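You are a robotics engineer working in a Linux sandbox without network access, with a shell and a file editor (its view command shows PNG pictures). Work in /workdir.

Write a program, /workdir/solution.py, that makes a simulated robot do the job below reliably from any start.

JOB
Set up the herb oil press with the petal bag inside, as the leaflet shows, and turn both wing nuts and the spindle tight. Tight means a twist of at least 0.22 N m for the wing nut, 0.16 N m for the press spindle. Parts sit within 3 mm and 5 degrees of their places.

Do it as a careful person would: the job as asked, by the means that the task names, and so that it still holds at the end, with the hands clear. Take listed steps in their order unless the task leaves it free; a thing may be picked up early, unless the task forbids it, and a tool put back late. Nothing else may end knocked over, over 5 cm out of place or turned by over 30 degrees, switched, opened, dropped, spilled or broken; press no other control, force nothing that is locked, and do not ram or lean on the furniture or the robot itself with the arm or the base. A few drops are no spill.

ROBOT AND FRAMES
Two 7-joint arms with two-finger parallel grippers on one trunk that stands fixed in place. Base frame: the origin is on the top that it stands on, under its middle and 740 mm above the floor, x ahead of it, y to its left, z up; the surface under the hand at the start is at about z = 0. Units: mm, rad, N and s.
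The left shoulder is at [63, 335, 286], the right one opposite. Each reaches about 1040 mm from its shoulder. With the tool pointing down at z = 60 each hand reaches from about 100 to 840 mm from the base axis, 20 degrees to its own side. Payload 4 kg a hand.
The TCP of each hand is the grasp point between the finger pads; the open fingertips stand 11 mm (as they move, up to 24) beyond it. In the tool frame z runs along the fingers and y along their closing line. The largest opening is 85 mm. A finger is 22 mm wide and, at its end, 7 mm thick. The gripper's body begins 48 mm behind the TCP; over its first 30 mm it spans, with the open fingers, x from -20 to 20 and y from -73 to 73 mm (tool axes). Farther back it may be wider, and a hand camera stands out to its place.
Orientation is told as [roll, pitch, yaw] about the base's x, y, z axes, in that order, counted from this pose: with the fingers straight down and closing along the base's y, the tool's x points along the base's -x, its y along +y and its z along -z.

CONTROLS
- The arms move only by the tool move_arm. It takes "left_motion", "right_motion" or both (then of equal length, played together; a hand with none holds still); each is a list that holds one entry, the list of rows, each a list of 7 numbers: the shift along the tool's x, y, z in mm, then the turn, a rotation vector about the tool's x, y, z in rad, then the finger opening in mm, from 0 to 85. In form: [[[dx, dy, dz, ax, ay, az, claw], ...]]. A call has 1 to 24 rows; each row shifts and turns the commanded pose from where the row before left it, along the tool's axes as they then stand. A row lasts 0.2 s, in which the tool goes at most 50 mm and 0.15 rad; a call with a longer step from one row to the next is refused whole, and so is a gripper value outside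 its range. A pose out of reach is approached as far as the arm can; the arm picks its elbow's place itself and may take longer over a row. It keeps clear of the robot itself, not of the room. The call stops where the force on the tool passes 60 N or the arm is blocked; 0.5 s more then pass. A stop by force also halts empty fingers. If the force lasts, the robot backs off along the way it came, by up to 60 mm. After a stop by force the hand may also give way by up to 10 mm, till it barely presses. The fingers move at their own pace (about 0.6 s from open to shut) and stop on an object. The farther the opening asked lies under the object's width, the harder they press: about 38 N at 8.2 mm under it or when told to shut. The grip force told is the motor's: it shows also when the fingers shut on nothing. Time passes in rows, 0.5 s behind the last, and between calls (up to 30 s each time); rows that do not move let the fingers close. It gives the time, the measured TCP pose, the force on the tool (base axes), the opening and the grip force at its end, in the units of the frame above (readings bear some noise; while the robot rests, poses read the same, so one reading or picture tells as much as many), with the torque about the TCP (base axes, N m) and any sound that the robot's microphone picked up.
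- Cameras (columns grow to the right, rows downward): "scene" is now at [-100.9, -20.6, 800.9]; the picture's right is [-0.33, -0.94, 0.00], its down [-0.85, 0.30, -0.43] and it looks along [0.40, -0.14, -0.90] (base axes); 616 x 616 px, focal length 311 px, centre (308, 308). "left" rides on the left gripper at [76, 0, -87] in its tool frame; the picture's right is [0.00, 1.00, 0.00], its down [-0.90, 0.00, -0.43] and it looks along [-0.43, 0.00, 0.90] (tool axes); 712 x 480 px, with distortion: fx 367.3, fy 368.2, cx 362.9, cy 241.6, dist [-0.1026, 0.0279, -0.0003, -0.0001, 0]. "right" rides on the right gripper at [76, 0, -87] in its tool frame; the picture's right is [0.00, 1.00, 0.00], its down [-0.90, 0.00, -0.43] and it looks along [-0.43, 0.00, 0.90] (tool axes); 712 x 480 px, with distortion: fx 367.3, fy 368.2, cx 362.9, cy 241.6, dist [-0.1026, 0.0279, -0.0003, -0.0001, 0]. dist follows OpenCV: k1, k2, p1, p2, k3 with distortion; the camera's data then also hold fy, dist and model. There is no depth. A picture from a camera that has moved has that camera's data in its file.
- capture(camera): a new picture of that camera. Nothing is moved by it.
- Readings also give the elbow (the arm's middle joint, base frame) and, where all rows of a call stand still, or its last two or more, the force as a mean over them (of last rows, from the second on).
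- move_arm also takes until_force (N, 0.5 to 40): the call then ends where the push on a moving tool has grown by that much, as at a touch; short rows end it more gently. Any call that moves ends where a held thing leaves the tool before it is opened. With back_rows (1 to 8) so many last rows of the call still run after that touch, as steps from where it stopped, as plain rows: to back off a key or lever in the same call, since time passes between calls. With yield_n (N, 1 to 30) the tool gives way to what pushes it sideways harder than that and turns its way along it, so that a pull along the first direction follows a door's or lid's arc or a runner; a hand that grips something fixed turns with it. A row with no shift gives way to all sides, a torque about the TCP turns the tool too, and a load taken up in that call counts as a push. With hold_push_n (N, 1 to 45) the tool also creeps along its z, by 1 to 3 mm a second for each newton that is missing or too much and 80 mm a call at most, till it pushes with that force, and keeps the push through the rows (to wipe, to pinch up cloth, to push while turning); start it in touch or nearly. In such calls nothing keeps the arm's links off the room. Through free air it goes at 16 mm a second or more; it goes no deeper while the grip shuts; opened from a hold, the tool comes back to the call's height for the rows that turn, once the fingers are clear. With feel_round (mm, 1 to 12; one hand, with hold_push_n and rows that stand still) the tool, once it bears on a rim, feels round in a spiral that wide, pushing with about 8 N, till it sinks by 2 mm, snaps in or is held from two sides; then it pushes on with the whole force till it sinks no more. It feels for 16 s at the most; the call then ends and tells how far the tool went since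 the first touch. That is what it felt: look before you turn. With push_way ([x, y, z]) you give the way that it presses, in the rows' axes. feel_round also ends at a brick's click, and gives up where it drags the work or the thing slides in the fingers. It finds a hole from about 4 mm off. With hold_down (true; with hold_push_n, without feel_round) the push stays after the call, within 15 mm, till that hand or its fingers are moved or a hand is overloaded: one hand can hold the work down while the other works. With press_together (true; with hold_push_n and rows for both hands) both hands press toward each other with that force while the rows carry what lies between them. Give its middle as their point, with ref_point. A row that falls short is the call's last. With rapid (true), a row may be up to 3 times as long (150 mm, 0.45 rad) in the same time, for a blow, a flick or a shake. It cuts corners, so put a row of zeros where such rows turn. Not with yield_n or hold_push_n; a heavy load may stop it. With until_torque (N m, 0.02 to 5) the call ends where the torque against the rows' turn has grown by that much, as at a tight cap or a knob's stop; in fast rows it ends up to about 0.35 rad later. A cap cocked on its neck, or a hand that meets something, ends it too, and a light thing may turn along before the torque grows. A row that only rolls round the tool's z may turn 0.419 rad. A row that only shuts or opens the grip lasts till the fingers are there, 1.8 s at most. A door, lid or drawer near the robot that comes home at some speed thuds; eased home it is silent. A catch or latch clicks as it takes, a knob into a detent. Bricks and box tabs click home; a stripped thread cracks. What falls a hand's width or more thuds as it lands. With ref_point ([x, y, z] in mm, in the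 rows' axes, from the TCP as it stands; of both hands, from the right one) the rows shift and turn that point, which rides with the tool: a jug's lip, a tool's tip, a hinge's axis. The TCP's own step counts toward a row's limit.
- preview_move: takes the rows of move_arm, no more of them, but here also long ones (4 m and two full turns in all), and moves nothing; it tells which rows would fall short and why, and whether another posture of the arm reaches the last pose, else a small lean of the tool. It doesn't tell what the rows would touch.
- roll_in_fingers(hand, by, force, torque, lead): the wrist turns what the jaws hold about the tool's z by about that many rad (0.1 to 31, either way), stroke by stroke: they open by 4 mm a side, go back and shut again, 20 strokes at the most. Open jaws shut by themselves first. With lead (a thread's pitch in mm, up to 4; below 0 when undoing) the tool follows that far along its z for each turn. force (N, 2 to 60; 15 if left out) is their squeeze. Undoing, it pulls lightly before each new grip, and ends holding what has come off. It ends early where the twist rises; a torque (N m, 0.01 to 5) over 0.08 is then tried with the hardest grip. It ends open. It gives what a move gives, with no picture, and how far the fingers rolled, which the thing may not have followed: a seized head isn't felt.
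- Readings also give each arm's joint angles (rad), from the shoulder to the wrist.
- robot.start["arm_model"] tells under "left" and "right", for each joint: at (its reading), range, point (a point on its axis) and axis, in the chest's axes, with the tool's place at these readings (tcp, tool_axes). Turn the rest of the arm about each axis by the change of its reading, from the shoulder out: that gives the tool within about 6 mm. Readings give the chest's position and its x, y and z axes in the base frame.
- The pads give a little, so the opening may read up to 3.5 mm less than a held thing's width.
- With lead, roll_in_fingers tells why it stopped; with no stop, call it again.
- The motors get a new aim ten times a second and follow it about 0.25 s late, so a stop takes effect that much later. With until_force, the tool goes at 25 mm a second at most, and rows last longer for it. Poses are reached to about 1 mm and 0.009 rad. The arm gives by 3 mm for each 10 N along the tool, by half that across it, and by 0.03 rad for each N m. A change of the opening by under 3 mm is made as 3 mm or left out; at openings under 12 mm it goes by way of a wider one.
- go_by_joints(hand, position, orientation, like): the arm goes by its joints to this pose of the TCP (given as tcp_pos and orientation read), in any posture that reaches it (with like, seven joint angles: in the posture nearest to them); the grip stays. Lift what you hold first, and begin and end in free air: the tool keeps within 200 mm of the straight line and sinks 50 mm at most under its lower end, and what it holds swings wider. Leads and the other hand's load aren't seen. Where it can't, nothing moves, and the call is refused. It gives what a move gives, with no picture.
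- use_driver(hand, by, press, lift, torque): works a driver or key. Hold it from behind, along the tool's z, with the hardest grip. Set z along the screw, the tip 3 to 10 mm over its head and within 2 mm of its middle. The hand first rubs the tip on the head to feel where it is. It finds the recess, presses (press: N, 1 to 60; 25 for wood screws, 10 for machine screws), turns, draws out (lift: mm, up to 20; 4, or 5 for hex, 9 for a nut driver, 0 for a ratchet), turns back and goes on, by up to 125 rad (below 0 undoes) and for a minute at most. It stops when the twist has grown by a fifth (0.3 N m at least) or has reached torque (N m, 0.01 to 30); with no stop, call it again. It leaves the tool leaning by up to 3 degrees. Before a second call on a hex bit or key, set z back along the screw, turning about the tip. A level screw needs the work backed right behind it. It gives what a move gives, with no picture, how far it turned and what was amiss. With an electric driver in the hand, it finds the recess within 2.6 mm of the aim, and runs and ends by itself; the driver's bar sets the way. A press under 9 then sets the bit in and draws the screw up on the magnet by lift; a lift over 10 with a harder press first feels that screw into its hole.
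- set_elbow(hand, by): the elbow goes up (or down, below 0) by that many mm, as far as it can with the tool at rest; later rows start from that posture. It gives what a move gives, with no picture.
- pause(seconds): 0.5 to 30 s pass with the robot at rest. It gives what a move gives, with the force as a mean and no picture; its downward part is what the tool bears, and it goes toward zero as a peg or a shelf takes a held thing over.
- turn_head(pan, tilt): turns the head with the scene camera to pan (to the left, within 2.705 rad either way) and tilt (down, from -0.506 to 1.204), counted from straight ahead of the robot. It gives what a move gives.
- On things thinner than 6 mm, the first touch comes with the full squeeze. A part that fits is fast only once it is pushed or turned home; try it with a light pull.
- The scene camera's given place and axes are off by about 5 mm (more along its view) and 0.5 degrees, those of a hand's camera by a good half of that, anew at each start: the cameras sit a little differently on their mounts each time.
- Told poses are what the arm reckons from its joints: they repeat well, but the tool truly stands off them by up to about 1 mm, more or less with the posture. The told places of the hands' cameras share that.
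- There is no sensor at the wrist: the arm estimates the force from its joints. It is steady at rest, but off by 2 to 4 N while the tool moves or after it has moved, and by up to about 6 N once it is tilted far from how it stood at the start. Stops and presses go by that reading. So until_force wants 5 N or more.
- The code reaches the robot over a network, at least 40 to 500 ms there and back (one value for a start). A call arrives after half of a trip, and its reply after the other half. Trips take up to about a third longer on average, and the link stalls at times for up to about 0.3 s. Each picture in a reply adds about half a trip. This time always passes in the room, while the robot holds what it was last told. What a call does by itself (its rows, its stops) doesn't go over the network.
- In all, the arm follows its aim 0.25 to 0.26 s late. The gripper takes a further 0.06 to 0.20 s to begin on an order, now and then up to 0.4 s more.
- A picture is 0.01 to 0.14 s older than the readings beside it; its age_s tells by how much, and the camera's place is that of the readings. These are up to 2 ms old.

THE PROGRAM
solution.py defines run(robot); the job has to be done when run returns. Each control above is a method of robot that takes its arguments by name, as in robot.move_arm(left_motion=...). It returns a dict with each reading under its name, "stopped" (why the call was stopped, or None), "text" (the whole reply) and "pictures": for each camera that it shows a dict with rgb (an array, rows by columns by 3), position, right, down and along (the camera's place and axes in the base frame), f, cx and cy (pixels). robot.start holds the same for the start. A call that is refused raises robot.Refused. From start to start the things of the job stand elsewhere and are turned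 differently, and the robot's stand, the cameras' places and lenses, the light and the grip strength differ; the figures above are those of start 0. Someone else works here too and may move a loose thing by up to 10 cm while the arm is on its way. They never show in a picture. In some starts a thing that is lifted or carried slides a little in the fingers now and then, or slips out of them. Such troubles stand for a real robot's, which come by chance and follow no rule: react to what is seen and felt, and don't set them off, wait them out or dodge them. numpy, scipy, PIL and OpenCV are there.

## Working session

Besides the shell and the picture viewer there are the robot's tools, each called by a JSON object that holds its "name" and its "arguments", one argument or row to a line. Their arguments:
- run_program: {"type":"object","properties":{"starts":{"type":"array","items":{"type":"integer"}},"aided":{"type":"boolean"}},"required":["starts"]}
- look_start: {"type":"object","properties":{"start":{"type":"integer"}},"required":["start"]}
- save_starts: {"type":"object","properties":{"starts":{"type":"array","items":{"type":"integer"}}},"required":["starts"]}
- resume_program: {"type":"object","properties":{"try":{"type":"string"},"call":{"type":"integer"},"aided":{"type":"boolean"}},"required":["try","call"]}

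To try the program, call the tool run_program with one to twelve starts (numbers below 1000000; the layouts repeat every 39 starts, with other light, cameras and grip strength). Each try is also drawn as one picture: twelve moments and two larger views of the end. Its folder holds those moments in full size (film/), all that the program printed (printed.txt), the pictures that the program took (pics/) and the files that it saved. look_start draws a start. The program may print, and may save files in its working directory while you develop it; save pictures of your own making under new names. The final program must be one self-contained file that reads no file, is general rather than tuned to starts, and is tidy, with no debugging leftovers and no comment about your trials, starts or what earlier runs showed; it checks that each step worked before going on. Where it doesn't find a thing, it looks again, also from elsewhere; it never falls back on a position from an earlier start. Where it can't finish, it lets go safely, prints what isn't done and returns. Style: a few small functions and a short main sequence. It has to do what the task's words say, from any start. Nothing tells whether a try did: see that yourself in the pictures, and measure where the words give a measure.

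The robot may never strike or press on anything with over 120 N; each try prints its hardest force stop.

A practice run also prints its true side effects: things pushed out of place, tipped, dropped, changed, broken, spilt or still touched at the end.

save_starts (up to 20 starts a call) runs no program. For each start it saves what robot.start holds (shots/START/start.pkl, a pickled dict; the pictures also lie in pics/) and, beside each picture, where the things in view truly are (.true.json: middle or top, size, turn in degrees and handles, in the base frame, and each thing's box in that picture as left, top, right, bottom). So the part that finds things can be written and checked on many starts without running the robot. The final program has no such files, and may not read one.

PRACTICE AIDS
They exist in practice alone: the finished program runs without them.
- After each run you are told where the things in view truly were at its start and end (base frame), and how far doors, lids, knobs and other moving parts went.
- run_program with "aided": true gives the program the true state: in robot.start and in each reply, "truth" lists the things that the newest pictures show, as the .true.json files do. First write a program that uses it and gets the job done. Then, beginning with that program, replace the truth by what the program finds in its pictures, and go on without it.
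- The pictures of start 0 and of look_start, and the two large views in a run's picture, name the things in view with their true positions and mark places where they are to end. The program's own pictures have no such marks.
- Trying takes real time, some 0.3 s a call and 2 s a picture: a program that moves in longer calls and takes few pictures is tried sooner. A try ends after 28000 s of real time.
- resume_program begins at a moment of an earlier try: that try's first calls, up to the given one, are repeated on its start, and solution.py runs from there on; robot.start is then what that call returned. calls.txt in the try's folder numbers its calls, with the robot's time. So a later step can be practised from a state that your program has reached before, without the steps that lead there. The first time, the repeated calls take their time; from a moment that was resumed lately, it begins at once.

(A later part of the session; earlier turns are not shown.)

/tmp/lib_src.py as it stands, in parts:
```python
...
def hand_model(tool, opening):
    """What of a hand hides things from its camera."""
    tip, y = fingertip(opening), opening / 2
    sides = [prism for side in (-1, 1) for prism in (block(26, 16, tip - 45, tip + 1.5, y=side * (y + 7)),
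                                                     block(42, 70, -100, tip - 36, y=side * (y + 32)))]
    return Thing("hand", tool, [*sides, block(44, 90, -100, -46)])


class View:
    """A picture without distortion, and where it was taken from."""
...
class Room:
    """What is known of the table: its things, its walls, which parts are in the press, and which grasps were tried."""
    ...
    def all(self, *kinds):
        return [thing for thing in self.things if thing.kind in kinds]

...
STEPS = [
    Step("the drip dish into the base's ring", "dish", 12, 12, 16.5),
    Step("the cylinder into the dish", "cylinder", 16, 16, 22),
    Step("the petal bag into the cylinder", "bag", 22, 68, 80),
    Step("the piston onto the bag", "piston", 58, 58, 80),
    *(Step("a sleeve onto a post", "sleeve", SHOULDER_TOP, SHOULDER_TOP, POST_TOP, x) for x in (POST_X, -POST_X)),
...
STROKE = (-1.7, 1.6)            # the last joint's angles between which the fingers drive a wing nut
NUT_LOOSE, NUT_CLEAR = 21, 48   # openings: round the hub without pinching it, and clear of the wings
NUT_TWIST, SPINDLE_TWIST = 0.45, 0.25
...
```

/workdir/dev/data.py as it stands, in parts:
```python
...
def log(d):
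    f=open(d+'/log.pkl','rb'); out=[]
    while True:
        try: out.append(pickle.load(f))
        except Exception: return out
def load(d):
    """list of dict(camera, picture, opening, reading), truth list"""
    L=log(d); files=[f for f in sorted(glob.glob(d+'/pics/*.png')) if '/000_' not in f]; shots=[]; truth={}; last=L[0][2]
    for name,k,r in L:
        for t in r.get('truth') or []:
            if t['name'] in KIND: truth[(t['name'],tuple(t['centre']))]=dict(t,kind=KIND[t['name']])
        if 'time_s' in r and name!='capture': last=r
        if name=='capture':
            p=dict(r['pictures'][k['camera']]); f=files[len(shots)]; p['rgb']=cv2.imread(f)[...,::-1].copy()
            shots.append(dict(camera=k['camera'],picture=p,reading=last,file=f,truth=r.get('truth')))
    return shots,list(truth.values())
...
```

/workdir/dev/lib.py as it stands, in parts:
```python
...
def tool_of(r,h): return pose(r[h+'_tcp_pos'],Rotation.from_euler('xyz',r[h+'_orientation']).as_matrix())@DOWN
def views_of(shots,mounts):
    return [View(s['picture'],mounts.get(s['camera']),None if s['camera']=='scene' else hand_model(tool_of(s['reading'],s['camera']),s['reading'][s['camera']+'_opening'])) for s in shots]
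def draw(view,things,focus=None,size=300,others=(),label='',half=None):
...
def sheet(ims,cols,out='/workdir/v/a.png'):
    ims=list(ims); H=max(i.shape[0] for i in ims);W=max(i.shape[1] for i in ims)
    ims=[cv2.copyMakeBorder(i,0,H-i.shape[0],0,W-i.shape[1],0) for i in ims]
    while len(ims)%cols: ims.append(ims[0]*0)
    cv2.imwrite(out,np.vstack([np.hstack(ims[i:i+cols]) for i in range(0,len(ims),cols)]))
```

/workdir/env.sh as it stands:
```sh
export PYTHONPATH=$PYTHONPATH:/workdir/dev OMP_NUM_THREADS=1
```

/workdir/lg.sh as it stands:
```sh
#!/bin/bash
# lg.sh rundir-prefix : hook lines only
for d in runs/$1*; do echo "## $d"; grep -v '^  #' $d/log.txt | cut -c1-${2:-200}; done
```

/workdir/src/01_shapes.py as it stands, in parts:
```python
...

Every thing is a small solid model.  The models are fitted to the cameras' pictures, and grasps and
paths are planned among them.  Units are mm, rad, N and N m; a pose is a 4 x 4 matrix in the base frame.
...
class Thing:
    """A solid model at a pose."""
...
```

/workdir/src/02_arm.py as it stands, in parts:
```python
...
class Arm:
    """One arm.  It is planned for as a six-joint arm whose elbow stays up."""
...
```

```bash
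cd /workdir; ./lg.sh 021_start35 150 | head -120
```

```text
## runs/021_start35
get_ready #40 cro[ 273 -458   23] dis[211 148  23] pis[418 226  28] bag[381 135  26] nut[ 187 -378   19] nut[ 272 -378   20] cyl[219 248  41] spi[ 354
next_move #40 dish fit 5 right w4.5/20.5 tilt 3>0 to [238. -98.  12.] [1s]
inspect #44 dish [212. 147.  22.] err[-0.5  0.3  0.1] t0/0 moved 1.0 sup 0.75 [1s]
next_move #44 dish fit 5 right w4.5/20.5 tilt 0>0 to [238. -98.  12.] [1s]
pick #54 op 4.8 [211. 148.  67.] err[-0.6 -0.   0.5] t0/0 [0s]
check_grasp #56 [238. -98.  60.] err[-0.2 -0.8  1.4] t0/1 sup 0.74 [0s]
sight_base #56 [238. -98.  70.] err[ 0.  -0.   0.4] t0/0 by [ 0.4 -0.1  0.4] sup 0.91 [0s]
lower #58 calls 2 off [ 0.5 -0.3  0.9] F[0.2 1.  1.2] [239. -98.  26.] err[ 0.5 -0.3  1.3] t0/0 [0s]
sight_base #61 [238. -98.  70.] err[-0.1  0.1  0.5] t0/0 by [-0.1  0.1  0.1] sup 0.90 [0s]
confirm #61 [238. -98.  25.] err[0.1 0.2 0.5] t0/0 local [-0.2  0.2  0. ] [0s]
carry_out #61 ==== dish done t=124.6 real=145 [5s]
next_move #61 cylinder fit 5 left w58/74 tilt 15>15 to [238. -98.  16.] [2s]
inspect #66 cylinder [219. 247.  41.] err[-1.1  0.4 -0.3] t0/0 moved 0.5 sup 0.83 [1s]
next_move #66 cylinder fit 5 left w58/74 tilt 15>15 to [238. -98.  16.] [3s]
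TROUBLE #76: the left arm did not get through: stopped in row 4 (left hand): the held thing left the tool; the commanded pose is now the measured one 
find_base #86 [238. -98.  70.] err[-0.1  0.1  0.5] t0/0 [0s]
look_again #105 cro[ 273 -458   23] pis[418 226  28] bag[381 135  26] nut[ 187 -378   19] nut[ 272 -378   20] spi[ 354 -336   51] sle[ 286 -416   34] 
next_move #105 cylinder fit 7 left w58/74 tilt 15>15 to [238. -98.  16.] [3s]
inspect #111 cylinder [173. 196.  41.] err[-0.5 -0.7 -0.3] t0/0 moved 70.0 sup 0.85 [1s]
next_move #111 cylinder fit 6 right w58/74 tilt 0>0 to [238. -98.  16.] [5s]
pick #119 op 56.9 [173. 196.  86.] err[0.2 0.  0.1] t0/0 [0s]
check_grasp #121 [237. -98.  76.] err[-0.4 -0.4 -0.5] t1/1 sup 0.85 SLID [ 0.1 -0.  -7.1] [ 0.  -0.7 -0. ] [0s]
sight_base #121 [238. -98.  70.] err[-0.4  0.2  0.2] t0/0 by [-0.3  0.1 -0.3] sup 0.89 [0s]
lower #124 calls 3 off [-0.3  0.  -0.4] F[-0.9  1.4  0.3] [237. -98.  48.] err[ 0.3 -0.7 -0.3] t0/0 [0s]
sight_base #127 [238. -98.  70.] err[-0.4  0.   0.2] t0/0 by [ 0.  -0.1  0. ] sup 0.87 [0s]
confirm #127 [237. -98.  48.] err[0.1 0.5 0.1] t0/0 local [-0.4 -0.5  0. ] [0s]
carry_out #127 ==== cylinder done t=258.4 real=292 [19s]
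next_move #127 bag fit 3 right w45/61 tilt 1>0 to [237. -98.  68.] [2s]
inspect #131 bag [381. 134.  27.] err[-0.3 -0.8 -0.4] t0/0 moved 0.9 sup 0.66 [1s]
next_move #131 bag fit 3 right w45/61 tilt 0>0 to [237. -98.  68.] [3s]
pick #139 op 44.9 [381. 134.  72.] err[ 0.6  0.3 -0.2] t0/0 [0s]
check_grasp #142 [238. -98. 128.] err[ 0.7 -0.1 -0.5] t0/0 sup 0.73 [0s]
sight_base #142 [238. -98.  70.] err[-0.2  0.3 -0.1] t0/0 by [ 0.2  0.2 -0.4] sup 0.88 [0s]
lower #146 calls 4 off [-0.2 -0.5 -4.1] F[-1.2  1.5 -0.3] [237. -98.  82.] err[ 0.2  0.2 -0.2] t0/0 [0s]
sight_base #149 [238. -98.  70.] err[-0.1  0.2 -0.2] t0/0 by [ 0.  -0.1 -0.1] sup 0.85 [0s]
confirm #149 [236. -98.  40.] err[-0.3  0.7 -0.2] t0/0 local [ 0.9 -1.6  0. ] [0s]
carry_out #149 ==== bag done t=292.9 real=329 [7s]
next_move #149 piston fit 4 left w20/36 tilt 17>0 to [237. -97.  58.] [4s]
inspect #155 piston [418. 226.  29.] err[-0.2  0.  -0.5] t18/17 moved 0.9 sup 0.88 [1s]
next_move #155 piston fit 4 left w20/36 tilt 18>0 to [237. -97.  58.] [4s]
pick #163 op 19.9 [418. 226.  74.] err[-2.9 -2.3 12.8] t17/6 [0s]
check_grasp #166 [231. -92. 131.] err[-12.9  11.    8.4] t14/17 sup 0.58 SLID [-1.5  0.  -3.2] [  0.  -13.9   0. ] [0s]
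sight_base #166 [237. -98.  70.] err[-0.5 -0.1  0.1] t0/0 by [-0.4 -0.3  0.3] sup 0.86 [0s]
TROUBLE #190: the piston does not go in @ lower < put_in < bring < advance < carry_out
check_grasp #194 [418. 227.  59.] err[-25.9 -11.    2. ] t17/54 sup 0.17 [0s]
lower #198 calls 4 off [0.  0.9 4.2] F[ 0.2  1.1 -1.1] [418. 227.  33.] err[-28.2 -10.9  -1.3] t18/63 [0s]
find_base #207 [238. -98.  70.] err[-0.3  0.3  0.1] t0/0 [0s]
look_again #229 cro[ 273 -458   23] nut[ 187 -378   19] nut[ 272 -378   20] spi[ 354 -336   51] sle[ 286 -416   34] sle[ 351 -265   34] pis[497 249  2
next_move #229 piston fit 6 left w20/36 tilt 7>8 to [237. -97.  58.] [3s]
inspect #235 piston [497. 249.  22.] err[-0.2 -0.1 -0.6] t0/0 moved 0.8 sup 0.89 [1s]
next_move #235 piston fit 5 left w20/36 tilt 0>0 to [237. -97.  58.] [3s]
pick #243 op 19.9 [497. 248.  68.] err[-0.1  0.4 -1.2] t0/0 [0s]
check_grasp #245 [237. -96. 132.] err[-0.1  1.  -1.4] t0/0 sup 0.78 [0s]
sight_base #245 [237. -98.  70.] err[-0.8  0.1 -0.2] t0/0 by [-0.5 -0.2 -0.3] sup 0.84 [0s]
lower #247 calls 2 off [ 0.1 -0.2 -0.8] F[ 1.  -0.6  6.1] [237. -98.  80.] err[-0.3  0.4 -1. ] t0/0 [0s]
sight_base #250 [237. -98.  70.] err[-0.7  0.4 -0.3] t0/0 by [ 0.1  0.3 -0.1] sup 0.84 [0s]
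confirm #250 [237. -98.  81.] err[-0.2  0.4 -0.3] t0/0 local [ 0.5 -0.   0. ] [0s]
carry_out #250 ==== piston done t=490.8 real=557 [21s]
next_move #250 sleeve fit 5 right w18/34 tilt 8>7 to [ 237. -168.   61.] [2s]
inspect #258 sleeve [ 287. -416.   34.] err[-0.4 -0.2 -0.1] t0/0 moved 0.1 sup 0.90 [1s]
next_move #258 sleeve fit 4 right w18/34 tilt 8>8 to [ 237. -168.   61.] [2s]
pick #265 op 18.0 [ 287. -416.   79.] err[ 0.3 -0.2  0.2] t0/0 [0s]
check_grasp #267 [ 238. -167.  194.] err[ 0.5 -0.7  0.3] t0/1 sup 0.90 [0s]
sight_base #267 [238. -97.  70.] err[-0.3  0.7  0.1] t0/0 by [0.4 0.3 0.4] sup 0.79 [0s]
lower #271 calls 4 off [-0.1 -1.  13.1] F[ 3.7  0.3 -2.8] [ 238. -169.   99.] err[ 0.5 -0.5  0.1] t0/0 [0s]
sight_base #274 [238. -97.  70.] err[-0.5  0.8 -0.3] t0/0 by [-0.2  0.1 -0.4] sup 0.84 [0s]
confirm #274 [ 237. -168.   86.] err[-0.6 -0.4 -0.5] t0/0 local [ 1.3 -0.1  0. ] [0s]
carry_out #274 ==== sleeve done t=535.2 real=605 [6s]
next_move #274 sleeve fit 4 right w18/34 tilt 0>0 to [238. -27.  61.] [3s]
inspect #278 sleeve [ 351. -265.   34.] err[-0.3 -0.  -0.3] t0/0 moved 0.3 sup 0.88 [1s]
next_move #278 sleeve fit 4 right w18/34 tilt 0>0 to [238. -27.  61.] [3s]
pick #286 op 17.6 [ 351. -264.   80.] err[-0.3  0.5 -0.4] t0/1 [0s]
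check_grasp #288 [237. -27. 194.] err[-0.9  0.   0.1] t0/0 sup 0.90 [0s]
sight_base #288 [238. -98.  70.] err[-0.2  0.2 -0. ] t0/0 by [ 0.2 -0.6  0.3] sup 0.84 [0s]
lower #291 calls 3 off [ 0.4  0.5 -0.5] F[-0.4  1.4 -1.2] [238. -27.  85.] err[ 0.   0.7 -0.7] t0/0 [0s]
sight_base #294 [237. -98.  70.] err[-0.5  0.1 -0.5] t0/0 by [-0.3 -0.2 -0.4] sup 0.89 [0s]
confirm #294 [238. -28.  85.] err[ 0.1  0.4 -0.6] t0/0 local [-0.3  0.7  0. ] [0s]
carry_out #294 ==== sleeve done t=568.2 real=648 [7s]
next_move #294 crossbar fit 5 right w30/46 tilt 8>8 to [237. -98. 111.] [0s]
inspect #299 crossbar [ 273. -457.   24.] err[-0.4  0.6  0.1] t1/0 moved 0.9 sup 0.80 [1s]
next_move #299 crossbar fit 4 right w30/46 tilt 8>8 to [237. -98. 111.] [0s]
pick #308 op 30.0 [ 271. -459.   69.] err[-0.8  0.2 -0.5] t0/0 [0s]
check_grasp #310 [237. -98. 177.] err[ 0.2 -1.2 -1. ] t0/0 sup 0.73 [0s]
sight_base #310 [238. -97.  70.] err[-0.4  0.7 -0.4] t0/0 by [0.2 0.7 0.1] sup 0.89 [0s]
lower #314 calls 4 off [ 0.  -2.1  2.9] F[ 1.3  1.8 -2. ] [238. -99. 120.] err[ 0.7 -1.3  2.4] t1/0 [0s]
sight_base #317 [237. -97.  70.] err[-0.6  0.6 -0.3] t0/0 by [-0.2 -0.1  0. ] sup 0.88 [0s]
confirm #317 [237. -98. 118.] err[-0.3  0.1 -0.4] t0/0 local [ 0.5 -0.7  0. ] [0s]
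carry_out #317 ==== crossbar done t=603.9 real=692 [3s]
next_move #317 nut stand 13 right w18/34 tilt 8>8 to [ 450. -412.    0.] [5s]
inspect #321 nut [ 272. -378.   20.] err[-0.6 -0.3 -0.8] t0/0 moved 0.8 sup 0.89 [1s]
next_move #321 nut stand 12 right w18/34 tilt 8>8 to [ 450. -412.    0.] [3s]
pick #328 op 18.0 [ 273. -378.   66.] err[-1.1 -0.  -0.1] t0/0 [0s]
TROUBLE #329: the right arm did not get through: stopped in row 5 (right hand): the held thing left the tool; the commanded pose is now the measured o
find_base #338 [238. -98.  70.] err[-0.3  0.2 -0.3] t0/0 [0s]
look_again #359 nut[ 187 -378   19] spi[ 354 -336   51] nut[ 274 -393   17] [3s]
next_move #359 nut stand 17 right w18/34 tilt 23>23 to [ 450. -412.    0.] [2s]
inspect #363 nut [ 188. -378.   20.] err[-0.2 -0.4 -0.9] t0/0 moved 1.1 sup 0.88 [1s]
next_move #363 nut stand 16 right w41.5/57.5 tilt 38>38 to [ 450. -412.    0.] [2s]
pick #371 op 42.0 [ 187. -378.   64.] err[ 0.1 -1.3 -0.6] t0/0 [0s]
check_grasp #373 [ 451. -412.   41.] err[-0.4 -0.4  0.2] t0/0 sup 0.86 [0s]
lower #375 calls 2 off [-0.6  0.1 -0.1] F[-1.1  2.5 -0.4] [ 449. -412.   11.] err[-0.6 -0.9 -0.9] t0/0 [0s]
next_move #377 nut fit 5 right w18/34 tilt 0>0 to [ 238. -168.  131.] [0s]
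inspect #381 nut [ 450. -412.   11.] err[-0.4 -0.5 -0.7] t0/0 moved 0.5 sup 0.86 [1s]
next_move #381 nut fit 4 right w18/34 tilt 0>0 to [ 238. -168.  131.] [0s]
pick #388 op 18.0 [ 450. -412.   56.] err[-0.1  0.4 -0.7] t0/0 [0s]
check_grasp #390 [ 239. -167.  181.] err[ 0.1 -0.7 -0.2] t0/0 sup 0.88 [0s]
sight_base #390 [237. -98.  70.] err[-0.5  0.1  0.1] t0/0 by [-0.2 -0.1  0.4] sup 0.81 [0s]
lower #392 calls 2 off [ 0.4 -0.8  0.2] F[ 0.7  1.3 -2.1] [ 238. -169.  143.] err[-0.1 -0.7 -0. ] t0/0 [0s]
sight_base #396 [238. -98.  70.] err[-0.2  0.1  0.3] t0/0 by [ 0.3 -0.   0.3] sup 0.81 [0s]
confirm #396 [ 238. -168.  143.] err[-0.3 -0.1  0. ] t0/0 local [ 0.2 -0.   0. ] [0s]
twist_rises #428 True calls 3 T 0.48 [0s]
turn_nut #429 calls 30 [0s]
sight_base #431 [238. -98.  70.] err[-0.3 -0.1  0.2] t0/0 by [-0.1 -0.2 -0.2] sup 0.78 [0s]
confirm #431 [ 238. -168.  136.] err[-0.4 -0.3 -0.1] t0/0 local [ 0.2 -0.1  0. ] [0s]
carry_out #431 ==== nut done t=850.5 real=1006 [20s]
next_move #431 nut shift 33 right w41.5/57.5 tilt 14>14 to [ 360. -122.   13.] [3s]
inspect #436 nut [ 274. -393.   17.] err[-0.2 -0.4 -0.2] t120/121 moved 0.4 sup 0.88 [1s]
next_move #436 nut shift 32 right w41.5/57.5 tilt 15>15 to [ 360. -122.   14.] [3s]
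pick #445 op 42.0 [ 274. -393.   62.] err[ 0.  -0.4 -0.8] t120/120 [0s]
```

```bash
cd /workdir; ./lg.sh 021_start35 150 | tail -n +121 | grep -v "^sight\|^check_g" | head -40; ./lg.sh 021_start1 170 | grep -A400 "==== nut" | tail -n 62 | head -50
```

```text
lower #450 calls 2 off [ 1.  -0.5  0.5] F[-0.1  4.3 -1.9] [ 361. -113.    9.] err[-0.   0.5  0.6] t120/116 [0s]
next_move #452 nut shift 30 right w41.5/57.5 tilt 8>8 to [ 360. -122.   14.] [4s]
inspect #458 nut [ 361. -112.    8.] err[-0.3 -0.4 -0.1] t121/121 moved 0.8 sup 0.87 [1s]
next_move #458 nut shift 30 right w41.5/57.5 tilt 1>1 to [ 360. -122.   14.] [3s]
pick #467 op 42.0 [ 360. -112.   53.] err[ 0.4 -0.3 -0.4] t122/121 [0s]
lower #472 calls 2 off [0.9 0.3 0.1] F[ 0.2  1.4 -1.8] [ 361. -112.    8.] err[-0.1 -0.6 -0.1] t121/120 [0s]
next_move #474 nut shift 32 right w41.5/57.5 tilt 1>1 to [ 360. -122.   14.] [3s]
inspect #478 nut [ 360. -112.    8.] err[ 0.3 -0.5  0.4] t121/121 moved 0.7 sup 0.91 [1s]
next_move #478 nut shift 32 right w41.5/57.5 tilt 1>1 to [ 360. -122.   13.] [3s]
pick #485 op 42.0 [ 360. -112.   53.] err[-0.3  0.5  0.1] t121/117 [0s]
lower #491 calls 3 off [ 0.5 -0.5  0.4] F[-0.5  3.5 -1.8] [ 360. -112.    8.] err[0.5 0.5 0.1] t121/117 [0s]
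next_move #493 nut shift 32 left w41.5/57.5 tilt 1>1 to [ 360. -122.   13.] [3s]
inspect #498 nut [ 360. -112.    8.] err[-0.4  0.2  0.5] t121/121 moved 1.2 sup 0.90 [1s]
next_move #498 nut shift 31 left w41.5/57.5 tilt 1>1 to [ 360. -122.   14.] [2s]
pick #507 op 42.0 [ 359. -112.   54.] err[0.3 0.4 0.7] t121/120 [0s]
lower #511 calls 2 off [0.6 0.  0.2] F[0.9 0.1 1.7] [ 361. -112.    8.] err[-0.4  0.   0.5] t121/120 [0s]
next_move #513 nut shift 32 left w41.5/57.5 tilt 1>1 to [ 360. -122.   14.] [3s]
inspect #517 nut [ 360. -112.    8.] err[-1.2 -0.4 -0. ] t120/121 moved 1.0 sup 0.85 [1s]
next_move #517 nut shift 33 left w41.5/57.5 tilt 0>0 to [ 360. -122.   13.] [3s]
pick #525 op 42.0 [ 360. -113.   53.] err[ 0.2 -0.6 -0.5] t119/120 [0s]
lower #530 calls 3 off [-0.5 -0.2  4.7] F[1.  0.4 3.1] [ 360. -112.   12.] err[-0.5 -3.2  4.5] t120/119 [0s]
next_move #532 nut shift 34 left w41.5/57.5 tilt 0>0 to [ 360. -122.   13.] [3s]
inspect #536 nut [ 359. -109.    8.] err[-1.  -0.1 -0.4] t119/121 moved 5.8 sup 0.85 [1s]
next_move #536 nut shift 34 left w41.5/57.5 tilt 1>1 to [ 360. -122.   13.] [3s]
pick #543 op 42.0 [ 360. -108.   53.] err[-0.5  1.  -0.6] t119/119 [0s]
lower #548 calls 3 off [ 0.3 -0.3  0. ] F[ 0.9 -1.1  0.3] [ 360. -112.    8.] err[-0.7  0.7 -0.1] t119/119 [0s]
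next_move #550 nut shift 35 right w41.5/57.5 tilt 1>1 to [ 360. -122.   13.] [3s]
inspect #555 nut [ 360. -112.    8.] err[-0.1 -0.5  0.2] t120/121 moved 0.5 sup 0.88 [1s]
next_move #555 nut shift 34 right w41.5/57.5 tilt 0>0 to [ 360. -122.   13.] [3s]
pick #563 op 42.0 [ 360. -112.   54.] err[-0.1 -0.1  0.6] t121/119 [0s]
lower #567 calls 2 off [1.  0.4 0.6] F[ 0.1  3.  -1.1] [ 361. -112.    8.] err[-0.1  0.4  0.4] t120/119 [0s]
next_move #569 nut shift 35 right w41.5/57.5 tilt 0>0 to [ 360. -122.   13.] [3s]
inspect #573 nut [ 360. -112.    8.] err[ 0.  -0.6  0. ] t121/121 moved 1.0 sup 0.93 [1s]
next_move #573 nut shift 36 right w41.5/57.5 tilt 1>1 to [ 360. -122.   14.] [3s]
pick #581 op 42.0 [ 360. -112.   53.] err[0.2 0.1 0.3] t120/120 [0s]
lower #586 calls 2 off [-0.1  0.3  0.2] F[ 0.   3.4 -1.1] [ 360. -112.    8.] err[-0.1  0.3  0.3] t121/121 [0s]
next_move #588 nut shift 38 right w41.5/57.5 tilt 1>1 to [ 361. -122.   14.] [3s]
inspect #592 nut [ 359. -112.    7.] err[-1.1  0.1 -0.6] t120/121 moved 1.4 sup 0.85 [1s]
next_move #592 nut shift 38 left w41.5/57.5 tilt 0>0 to [ 361. -122.   14.] [3s]
pick #600 op 42.0 [ 359. -112.   52.] err[-0.   0.3 -0.6] t120/118 [0s]
pick #315 op 18.0 [ 450. -402.   56.] err[ 0.6 -0.6 -0. ] t0/0 [0s]
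check_grasp #317 [239.  74. 180.] err[-0.   0.3  0.6] t0/0 sup 0.87 [0s]
sight_base #317 [238.   1.  70.] err[ 0.4 -1.1 -0.3] t0/0 by [ 0.  -2.4 -0.3] sup 0.85 [0s]
lower #319 calls 2 off [-0.5  1.4  1. ] F[2.1 5.4 3. ] [238.  72. 143.] err[0.2 0.3 0.4] t0/0 [0s]
sight_base #323 [238.   2.  70.] err[ 0.3  0.3 -0.3] t0/0 by [-0.1  1.3 -0. ] sup 0.80 [0s]
confirm #323 [238.  72. 142.] err[ 0.3 -0.2 -0.6] t0/0 local [ 0.5 -0.2  0. ] [0s]
twist_rises #357 True calls 4 T 0.91 [0s]
turn_nut #358 calls 31 [0s]
sight_base #360 [238.   1.  69.] err[ 0.3 -0.6 -0.6] t0/0 by [-0.  -0.8 -0.2] sup 0.82 [0s]
confirm #360 [238.  71. 135.] err[ 0.  -0.8 -0.9] t0/0 local [ 0.2 -0.3  0. ] [0s]
carry_out #360 ==== nut done t=749.4 real=941 [16s]
next_move #360 spindle stand 18 right w45/61 tilt 26>60 to [ 358. -238.    9.] [2s]
inspect #365 holder [ 358.4 -238.5   22.5] t0 moved 1.3 sup 0.88 [0s]
inspect #369 spindle [ 388. -285.   20.] err[-0.3 -0.3  0.1] t80/83 moved 0.9 sup 0.59 [1s]
next_move #369 spindle stand 17 right w45/61 tilt 26>60 to [ 358. -238.    9.] [2s]
pick #376 op 45.6 [ 387. -285.   65.] err[-0.3 -0.4  0.5] t84/83 [0s]
TROUBLE #378: the right arm did not get through: stopped in row 20 (right hand): the arm was blocked (upper arm on something outside); the commanded pose is now the measu
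check_grasp #384 [ 388. -286.   49.] err[-0.1  0.1  0.4] t84/83 sup 0.75 [0s]
lower #388 calls 4 off [-0.1  0.5  0.1] F[-1.3  4.6  1.5] [ 387. -285.   20.] err[-0.5  0.1 -0.1] t84/83 [0s]
find_base #396 [238.   3.  69.] err[ 0.1  0.7 -0.6] t0/0 [0s]
look_again #416 spi[ 387 -285   20] [1s]
next_move #416 spindle shift 23 right w45/61 tilt 9>9 to [ 502. -377.   16.] [9s]
inspect #420 spindle [ 388. -285.   19.] err[ 0.9 -0.3 -0.8] t78/83 moved 0.9 sup 0.60 [1s]
next_move #420 spindle stand 18 right w41/57 tilt 26>60 to [ 358. -238.    9.] [2s]
TROUBLE #426: the fingers did not get the spindle @ pick < bring < advance < carry_out
find_base #436 [238.   3.  69.] err[ 0.4  0.6 -0.6] t0/0 [0s]
look_again #456 spi[ 388 -285   20] [1s]
next_move #456 spindle stand 20 right w45/61 tilt 27>60 to [ 358. -238.    9.] [1s]
inspect #460 holder [ 358.4 -238.5   22.7] t0 moved 0.2 sup 0.90 [0s]
inspect #465 spindle [ 388. -283.   19.] err[ 0.5 -0.  -1. ] t81/83 moved 2.1 sup 0.59 [1s]
next_move #465 spindle stand 18 right w45/61 tilt 26>60 to [ 358. -238.    9.] [2s]
pick #473 op 45.2 [ 387. -283.   65.] err[ 0.3  0.5 -0.3] t85/83 [0s]
check_grasp #476 [ 359. -238.  110.] err[-0.3  0.  -0.4] t0/3 sup 0.76 [0s]
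lower #480 calls 4 off [-0.2  0.4  0.7] F[-2.5  3.6  0.5] [ 358. -238.   51.] err[-0.9  0.7  0.1] t0/2 [0s]
next_move #482 spindle fit 3 right w41/57 tilt 0>0 to [238.   3. 120.] [0s]
inspect #487 spindle [ 358. -238.   51.] err[-0.7  0.3 -0.1] t2/0 moved 0.8 sup 0.52 [1s]
next_move #487 spindle fit 2 right w41/57 tilt 2>0 to [238.   3. 120.] [0s]
TROUBLE #496: the fingers did not get the spindle @ pick < bring < advance < carry_out
find_base #505 [238.   3.  69.] err[ 0.1  0.5 -0.6] t0/0 [0s]
look_again #527 spi[ 359 -239   51] [1s]
next_move #527 spindle fit 5 right w41/57 tilt 2>0 to [238.   3. 120.] [0s]
inspect #534 spindle [ 359. -238.   51.] err[ 0.8 -0.6  0.1] t0/0 moved 1.2 sup 0.53 [1s]
next_move #534 spindle fit 4 right w41/57 tilt 0>0 to [238.   3. 120.] [0s]
TROUBLE #541: the fingers did not get the spindle @ pick < bring < advance < carry_out
find_base #550 [238.   3.  69.] err[ 0.1  0.5 -0.6] t0/0 [0s]
look_again #571 spi[ 359 -238   51] [1s]
next_move #571 spindle fit 7 right w41/57 tilt 0>0 to [238.   3. 120.] [0s]
inspect #575 spindle [ 359. -237.   51.] err[ 1.3 -0.5 -0.1] t2/0 moved 0.5 sup 0.51 [1s]
next_move #575 spindle fit 6 right w41/57 tilt 2>0 to [238.   3. 120.] [0s]
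TROUBLE #584: the fingers did not get the spindle @ pick < bring < advance < carry_out
```

```bash
cd /workdir; ./lg.sh 021_start27 170 | grep "TROU\|SLID\|====\|spindle\|holder" | head -50; ./lg.sh 021_start4 170 | head -20; ./lg.sh 021_start1 170 | grep "TROU\|SLID\|====" | head -20
```

```text
check_grasp #54 [327.  46.  59.] err[0.2 0.1 1.4] t2/0 sup 0.75 SLID [-1.8  0.   0.8] [-0.   1.8 -0. ] [0s]
carry_out #61 ==== dish done t=143.5 real=159 [4s]
TROUBLE #66: the cylinder is not where it was @ inspect < bring < advance < carry_out
carry_out #115 ==== cylinder done t=270.0 real=292 [14s]
check_grasp #130 [326.  45. 127.] err[-0.3 -0.2 -0.2] t7/179 sup 0.69 SLID [ 2.   0.  -1.6] [ 0. -7.  0.] [0s]
carry_out #137 ==== bag done t=319.8 real=340 [7s]
carry_out #162 ==== piston done t=366.1 real=392 [6s]
carry_out #182 ==== sleeve done t=414.8 real=454 [11s]
carry_out #204 ==== sleeve done t=458.8 real=504 [7s]
carry_out #224 ==== crossbar done t=494.3 real=545 [3s]
carry_out #325 ==== nut done t=751.3 real=865 [27s]
carry_out #424 ==== nut done t=1003.7 real=1143 [19s]
next_move #424 spindle stand 12 right w45/61 tilt 44>22 to [ 460. -187.    9.] [5s]
inspect #428 holder [ 458.9 -188.1   22.7] t0 moved 1.5 sup 0.91 [0s]
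inspect #432 spindle [ 488. -101.   21.] err[ 1.1 -1.3  0.5] t66/67 moved 4.4 sup 0.66 [1s]
next_move #432 spindle stand 12 right w45/61 tilt 36>30 to [ 459. -188.    9.] [6s]
next_move #445 spindle fit 3 right w41/57 tilt 0>0 to [327.  46. 121.] [0s]
inspect #449 spindle [ 459. -188.   51.] err[ 0.8 -0.7 -0.1] t0/0 moved 1.8 sup 0.56 [1s]
next_move #449 spindle fit 2 right w41/57 tilt 0>0 to [327.  46. 121.] [0s]
TROUBLE #458: the fingers did not get the spindle @ pick < bring < advance < carry_out
next_move #489 spindle fit 4 right w41/57 tilt 0>0 to [326.  45. 121.] [0s]
inspect #494 spindle [ 458. -187.   51.] err[ 1.4 -0.3  0.1] t0/0 moved 0.6 sup 0.54 [1s]
next_move #494 spindle fit 4 right w41/57 tilt 0>0 to [326.  45. 121.] [0s]
TROUBLE #500: the fingers did not get the spindle @ pick < bring < advance < carry_out
next_move #529 spindle fit 6 left w41/57 tilt 0>0 to [326.  45. 121.] [0s]
inspect #534 spindle [ 458. -187.   51.] err[-0.2 -0.3 -0. ] t0/0 moved 0.7 sup 0.54 [1s]
next_move #534 spindle fit 6 left w41/57 tilt 0>0 to [326.  45. 121.] [0s]
TROUBLE #541: the fingers did not get the spindle @ pick < bring < advance < carry_out
next_move #570 spindle fit 6 right w41/57 tilt 0>0 to [326.  45. 121.] [0s]
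inspect #576 spindle [ 459. -189.   51.] err[ 0.5 -1.   0.2] t0/0 moved 2.7 sup 0.53 [1s]
next_move #576 spindle fit 6 right w41/57 tilt 0>0 to [326.  45. 121.] [0s]
TROUBLE #585: the fingers did not get the spindle @ pick < bring < advance < carry_out
next_move #615 spindle fit 8 left w41/57 tilt 0>0 to [326.  45. 121.] [0s]
inspect #621 spindle [ 459. -188.   51.] err[-0.2  0.1  0.1] t0/0 moved 1.3 sup 0.54 [1s]
next_move #621 spindle fit 8 left w41/57 tilt 0>0 to [326.  45. 121.] [0s]
TROUBLE #628: the fingers did not get the spindle @ pick < bring < advance < carry_out
next_move #658 spindle fit 8 right w41/57 tilt 0>0 to [326.  45. 121.] [0s]
inspect #663 spindle [ 461. -187.   53.] err[1.7 1.1 1.7] t0/0 moved 2.1 sup 0.50 [1s]
next_move #663 spindle fit 7 right w41/57 tilt 0>0 to [326.  45. 121.] [0s]
TROUBLE #670: the fingers did not get the spindle @ pick < bring < advance < carry_out
next_move #699 spindle fit 10 left w41/57 tilt 0>0 to [326.  45. 121.] [0s]
inspect #706 spindle [ 459. -187.   51.] err[ 0.2  0.6 -0.1] t0/0 moved 2.1 sup 0.58 [1s]
next_move #706 spindle fit 10 left w41/57 tilt 0>0 to [326.  45. 121.] [0s]
TROUBLE #714: the fingers did not get the spindle @ pick < bring < advance < carry_out
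## runs/021_start4
get_ready #40 cro[ 274 -508   24] dis[210 107  20] pis[296 216  32] bag[350 144  27] nut[ 282 -450   18] nut[ 189 -428   20] cyl[377 262  41] spi[ 385 -370   25] sle[ 452
next_move #40 dish fit 5 right w4.5/20.5 tilt 5>8 to [ 239. -148.   12.] [1s]
inspect #45 dish [210. 107.  22.] err[ 1.  -0.2  0.3] t180/0 moved 1.8 sup 0.82 [1s]
TROUBLE #45: the dish cannot be grasped @ next_move < bring < advance < carry_out
find_base #54 [ 239. -148.   70.] err[1.  0.1 0. ] t0/0 [0s]
look_again #72 cro[ 274 -508   24] dis[210 107  22] pis[296 216  32] bag[350 144  27] nut[ 282 -450   18] nut[ 189 -428   20] cyl[377 262  41] spi[ 385 -370   25] sle[ 45
TROUBLE #72: the dish cannot be grasped @ next_move < bring < advance < carry_out
find_base #80 [ 239. -148.   70.] err[1.  0.2 0. ] t0/0 [0s]
look_again #101 cro[ 274 -508   24] dis[210 107  22] pis[296 216  32] bag[350 144  27] nut[ 282 -450   18] nut[ 189 -428   20] cyl[377 262  41] spi[ 385 -370   25] sle[ 4
TROUBLE #101: the dish cannot be grasped @ next_move < bring < advance < carry_out
find_base #109 [ 239. -148.   70.] err[0.9 0.1 0. ] t0/0 [0s]
look_again #132 cro[ 274 -508   24] dis[210 107  22] pis[296 216  32] bag[350 144  27] nut[ 282 -450   18] nut[ 189 -428   20] cyl[377 262  41] spi[ 385 -370   25] sle[ 4
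TROUBLE #132: the dish cannot be grasped @ next_move < bring < advance < carry_out
find_base #141 [ 239. -148.   70.] err[0.9 0.  0. ] t0/0 [0s]
look_again #163 cro[ 274 -508   24] dis[210 107  22] pis[296 216  32] bag[350 144  27] nut[ 282 -450   18] nut[ 189 -428   20] cyl[377 262  41] spi[ 385 -370   25] sle[ 4
TROUBLE #163: the dish cannot be grasped @ next_move < bring < advance < carry_out
find_base #172 [ 239. -148.   70.] err[0.8 0.1 0. ] t0/0 [0s]
look_again #195 cro[ 274 -508   24] dis[210 107  22] pis[296 216  32] bag[350 144  27] nut[ 282 -450   18] nut[ 189 -428   20] cyl[377 262  41] spi[ 385 -370   25] sle[ 4
TROUBLE #195: the dish cannot be grasped @ next_move < bring < advance < carry_out
carry_out #61 ==== dish done t=123.4 real=143 [3s]
carry_out #81 ==== cylinder done t=155.3 real=183 [6s]
carry_out #139 ==== bag done t=275.7 real=328 [35s]
carry_out #159 ==== piston done t=307.5 real=366 [7s]
carry_out #182 ==== sleeve done t=345.2 real=417 [6s]
carry_out #206 ==== sleeve done t=403.2 real=491 [17s]
carry_out #228 ==== crossbar done t=437.4 real=531 [3s]
carry_out #283 ==== nut done t=575.6 real=692 [3s]
carry_out #360 ==== nut done t=749.4 real=941 [16s]
TROUBLE #378: the right arm did not get through: stopped in row 20 (right hand): the arm was blocked (upper arm on something outside); the commanded pose is now the measu
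TROUBLE #426: the fingers did not get the spindle @ pick < bring < advance < carry_out
TROUBLE #496: the fingers did not get the spindle @ pick < bring < advance < carry_out
TROUBLE #541: the fingers did not get the spindle @ pick < bring < advance < carry_out
TROUBLE #584: the fingers did not get the spindle @ pick < bring < advance < carry_out
TROUBLE #626: the fingers did not get the spindle @ pick < bring < advance < carry_out
TROUBLE #668: the fingers did not get the spindle @ pick < bring < advance < carry_out
```

```bash
cd /workdir; . ./env.sh; grep -n "did not get the spindle" -B4 runs/021_start27/log.txt | grep "move_arm\| r 1 \| l 1 " | grep -o "op[0-9./]* g[0-9.]*" | tr '\n' ' '; cat > dev/replay.py <<'E'
"""dev: pictures and room states of a hooked run"""
import sys,pickle,types,glob; sys.path.insert(0,'/workdir/dev')
from lib import *
def state(d,n):
    f=[f for f in sorted(glob.glob(d+'/state_*.pkl')) if int(f[-8:-4])<=n][-1]; S=pickle.load(open(f,'rb'))
    robot=types.SimpleNamespace(start=S['start']); things=[Thing(k,p) for k,p,_ in S['things']]
    room=Room(things,*S['walls'],[Arm(robot,h) for h in('left','right')],[t for t,s in zip(things,S['things']) if s[2]])
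    L=log(d); last=[r for _,_,r in L[:n+1] if 'time_s' in r and 'left_tcp_pos' in r][-1]
    for a,m,o in zip(room.arms,S['mounts'],S['openings']): a.mount=m; a.reading=last; a.opening=o
    return room,STEPS[S['step']]
_cache={}
def view(d,n,room):
    """the view of call n (a capture)"""
    if d not in _cache: _cache[d]=log(d)
    L=_cache[d]; caps=[i for i,l in enumerate(L) if l[0]=='capture']; assert n in caps,[c for c in caps if abs(c-n)<9]
    files=[f for f in sorted(glob.glob(d+'/pics/*.png'),key=lambda f:int(f.split('/')[-1].split('_')[0])) if '/000_' not in f]
    cam=L[n][1]['camera']; p=dict(L[n][2]['pictures'][cam]); p['rgb']=cv2.imread(files[caps.index(n)])[...,::-1].copy()
    if cam=='scene': return View(p)
    r=[r for _,_,r in L[:n] if 'left_tcp_pos' in r][-1]; a=[a for a in room.arms if a.name==cam][0]
    v=View(p,a.mount,hand_model(tool_of(r,cam),r[cam+'_opening'])); v.truth=L[n][2].get('truth'); v.tool=tool_of(r,cam); return v
def captures(d,a,b):
    if d not in _cache: _cache[d]=log(d)
    return [i for i,l in enumerate(_cache[d]) if l[0]=='capture' and a<=i<=b]
E
cat > /tmp/t16.py <<'E'
from replay import *
ims=[]
for d,n0,n1 in (('runs/021_start27',446,457),('runs/021_start1',366,376),('runs/021_start1',483,494)):
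    room,step=state(d,n1+30); th=room.all('spindle')[0]
    if n0==366: room,step=state(d,416); th=room.all('spindle')[0]
    for n in captures(d,n0,n1)[:3]: ims.append(draw(view(d,n,room),[],th,330,label=str(n),half=None))
sheet(ims,3)
E
python3 /tmp/t16.py; ls runs/021_start27/pics | head -5
```

```text
op57.0/57.4 g0.1 op57.0/57.4 g0.0 op57.0/57.4 g0.1 op31.0/45.5 g44.1 op57.0/57.4 g0.1 op57.0/57.4 g0.0 op31.0/45.5 g44.1 op57.0/57.4 g0.0 op57.0/57.4 g0.1 op31.0/45.9 g43.9 op57.0/57.4 g0.2 op57.0/57.4 g0.0 op57.0/57.4 g0.0 op31.0/45.5 g44.4 op57.0/57.4 g0.1 op57.0/57.4 g0.1 op31.0/45.5 g43.8 op57.0/57.4 g0.1 op57.0/57.4 g0.1 op31.0/45.5 g43.3 op57.0/57.4 g0.2 op57.0/57.4 g0.0 op31.0/45.9 g44.1 000_left.json
000_left.png
000_right.json
000_right.png
000_scene.json
```

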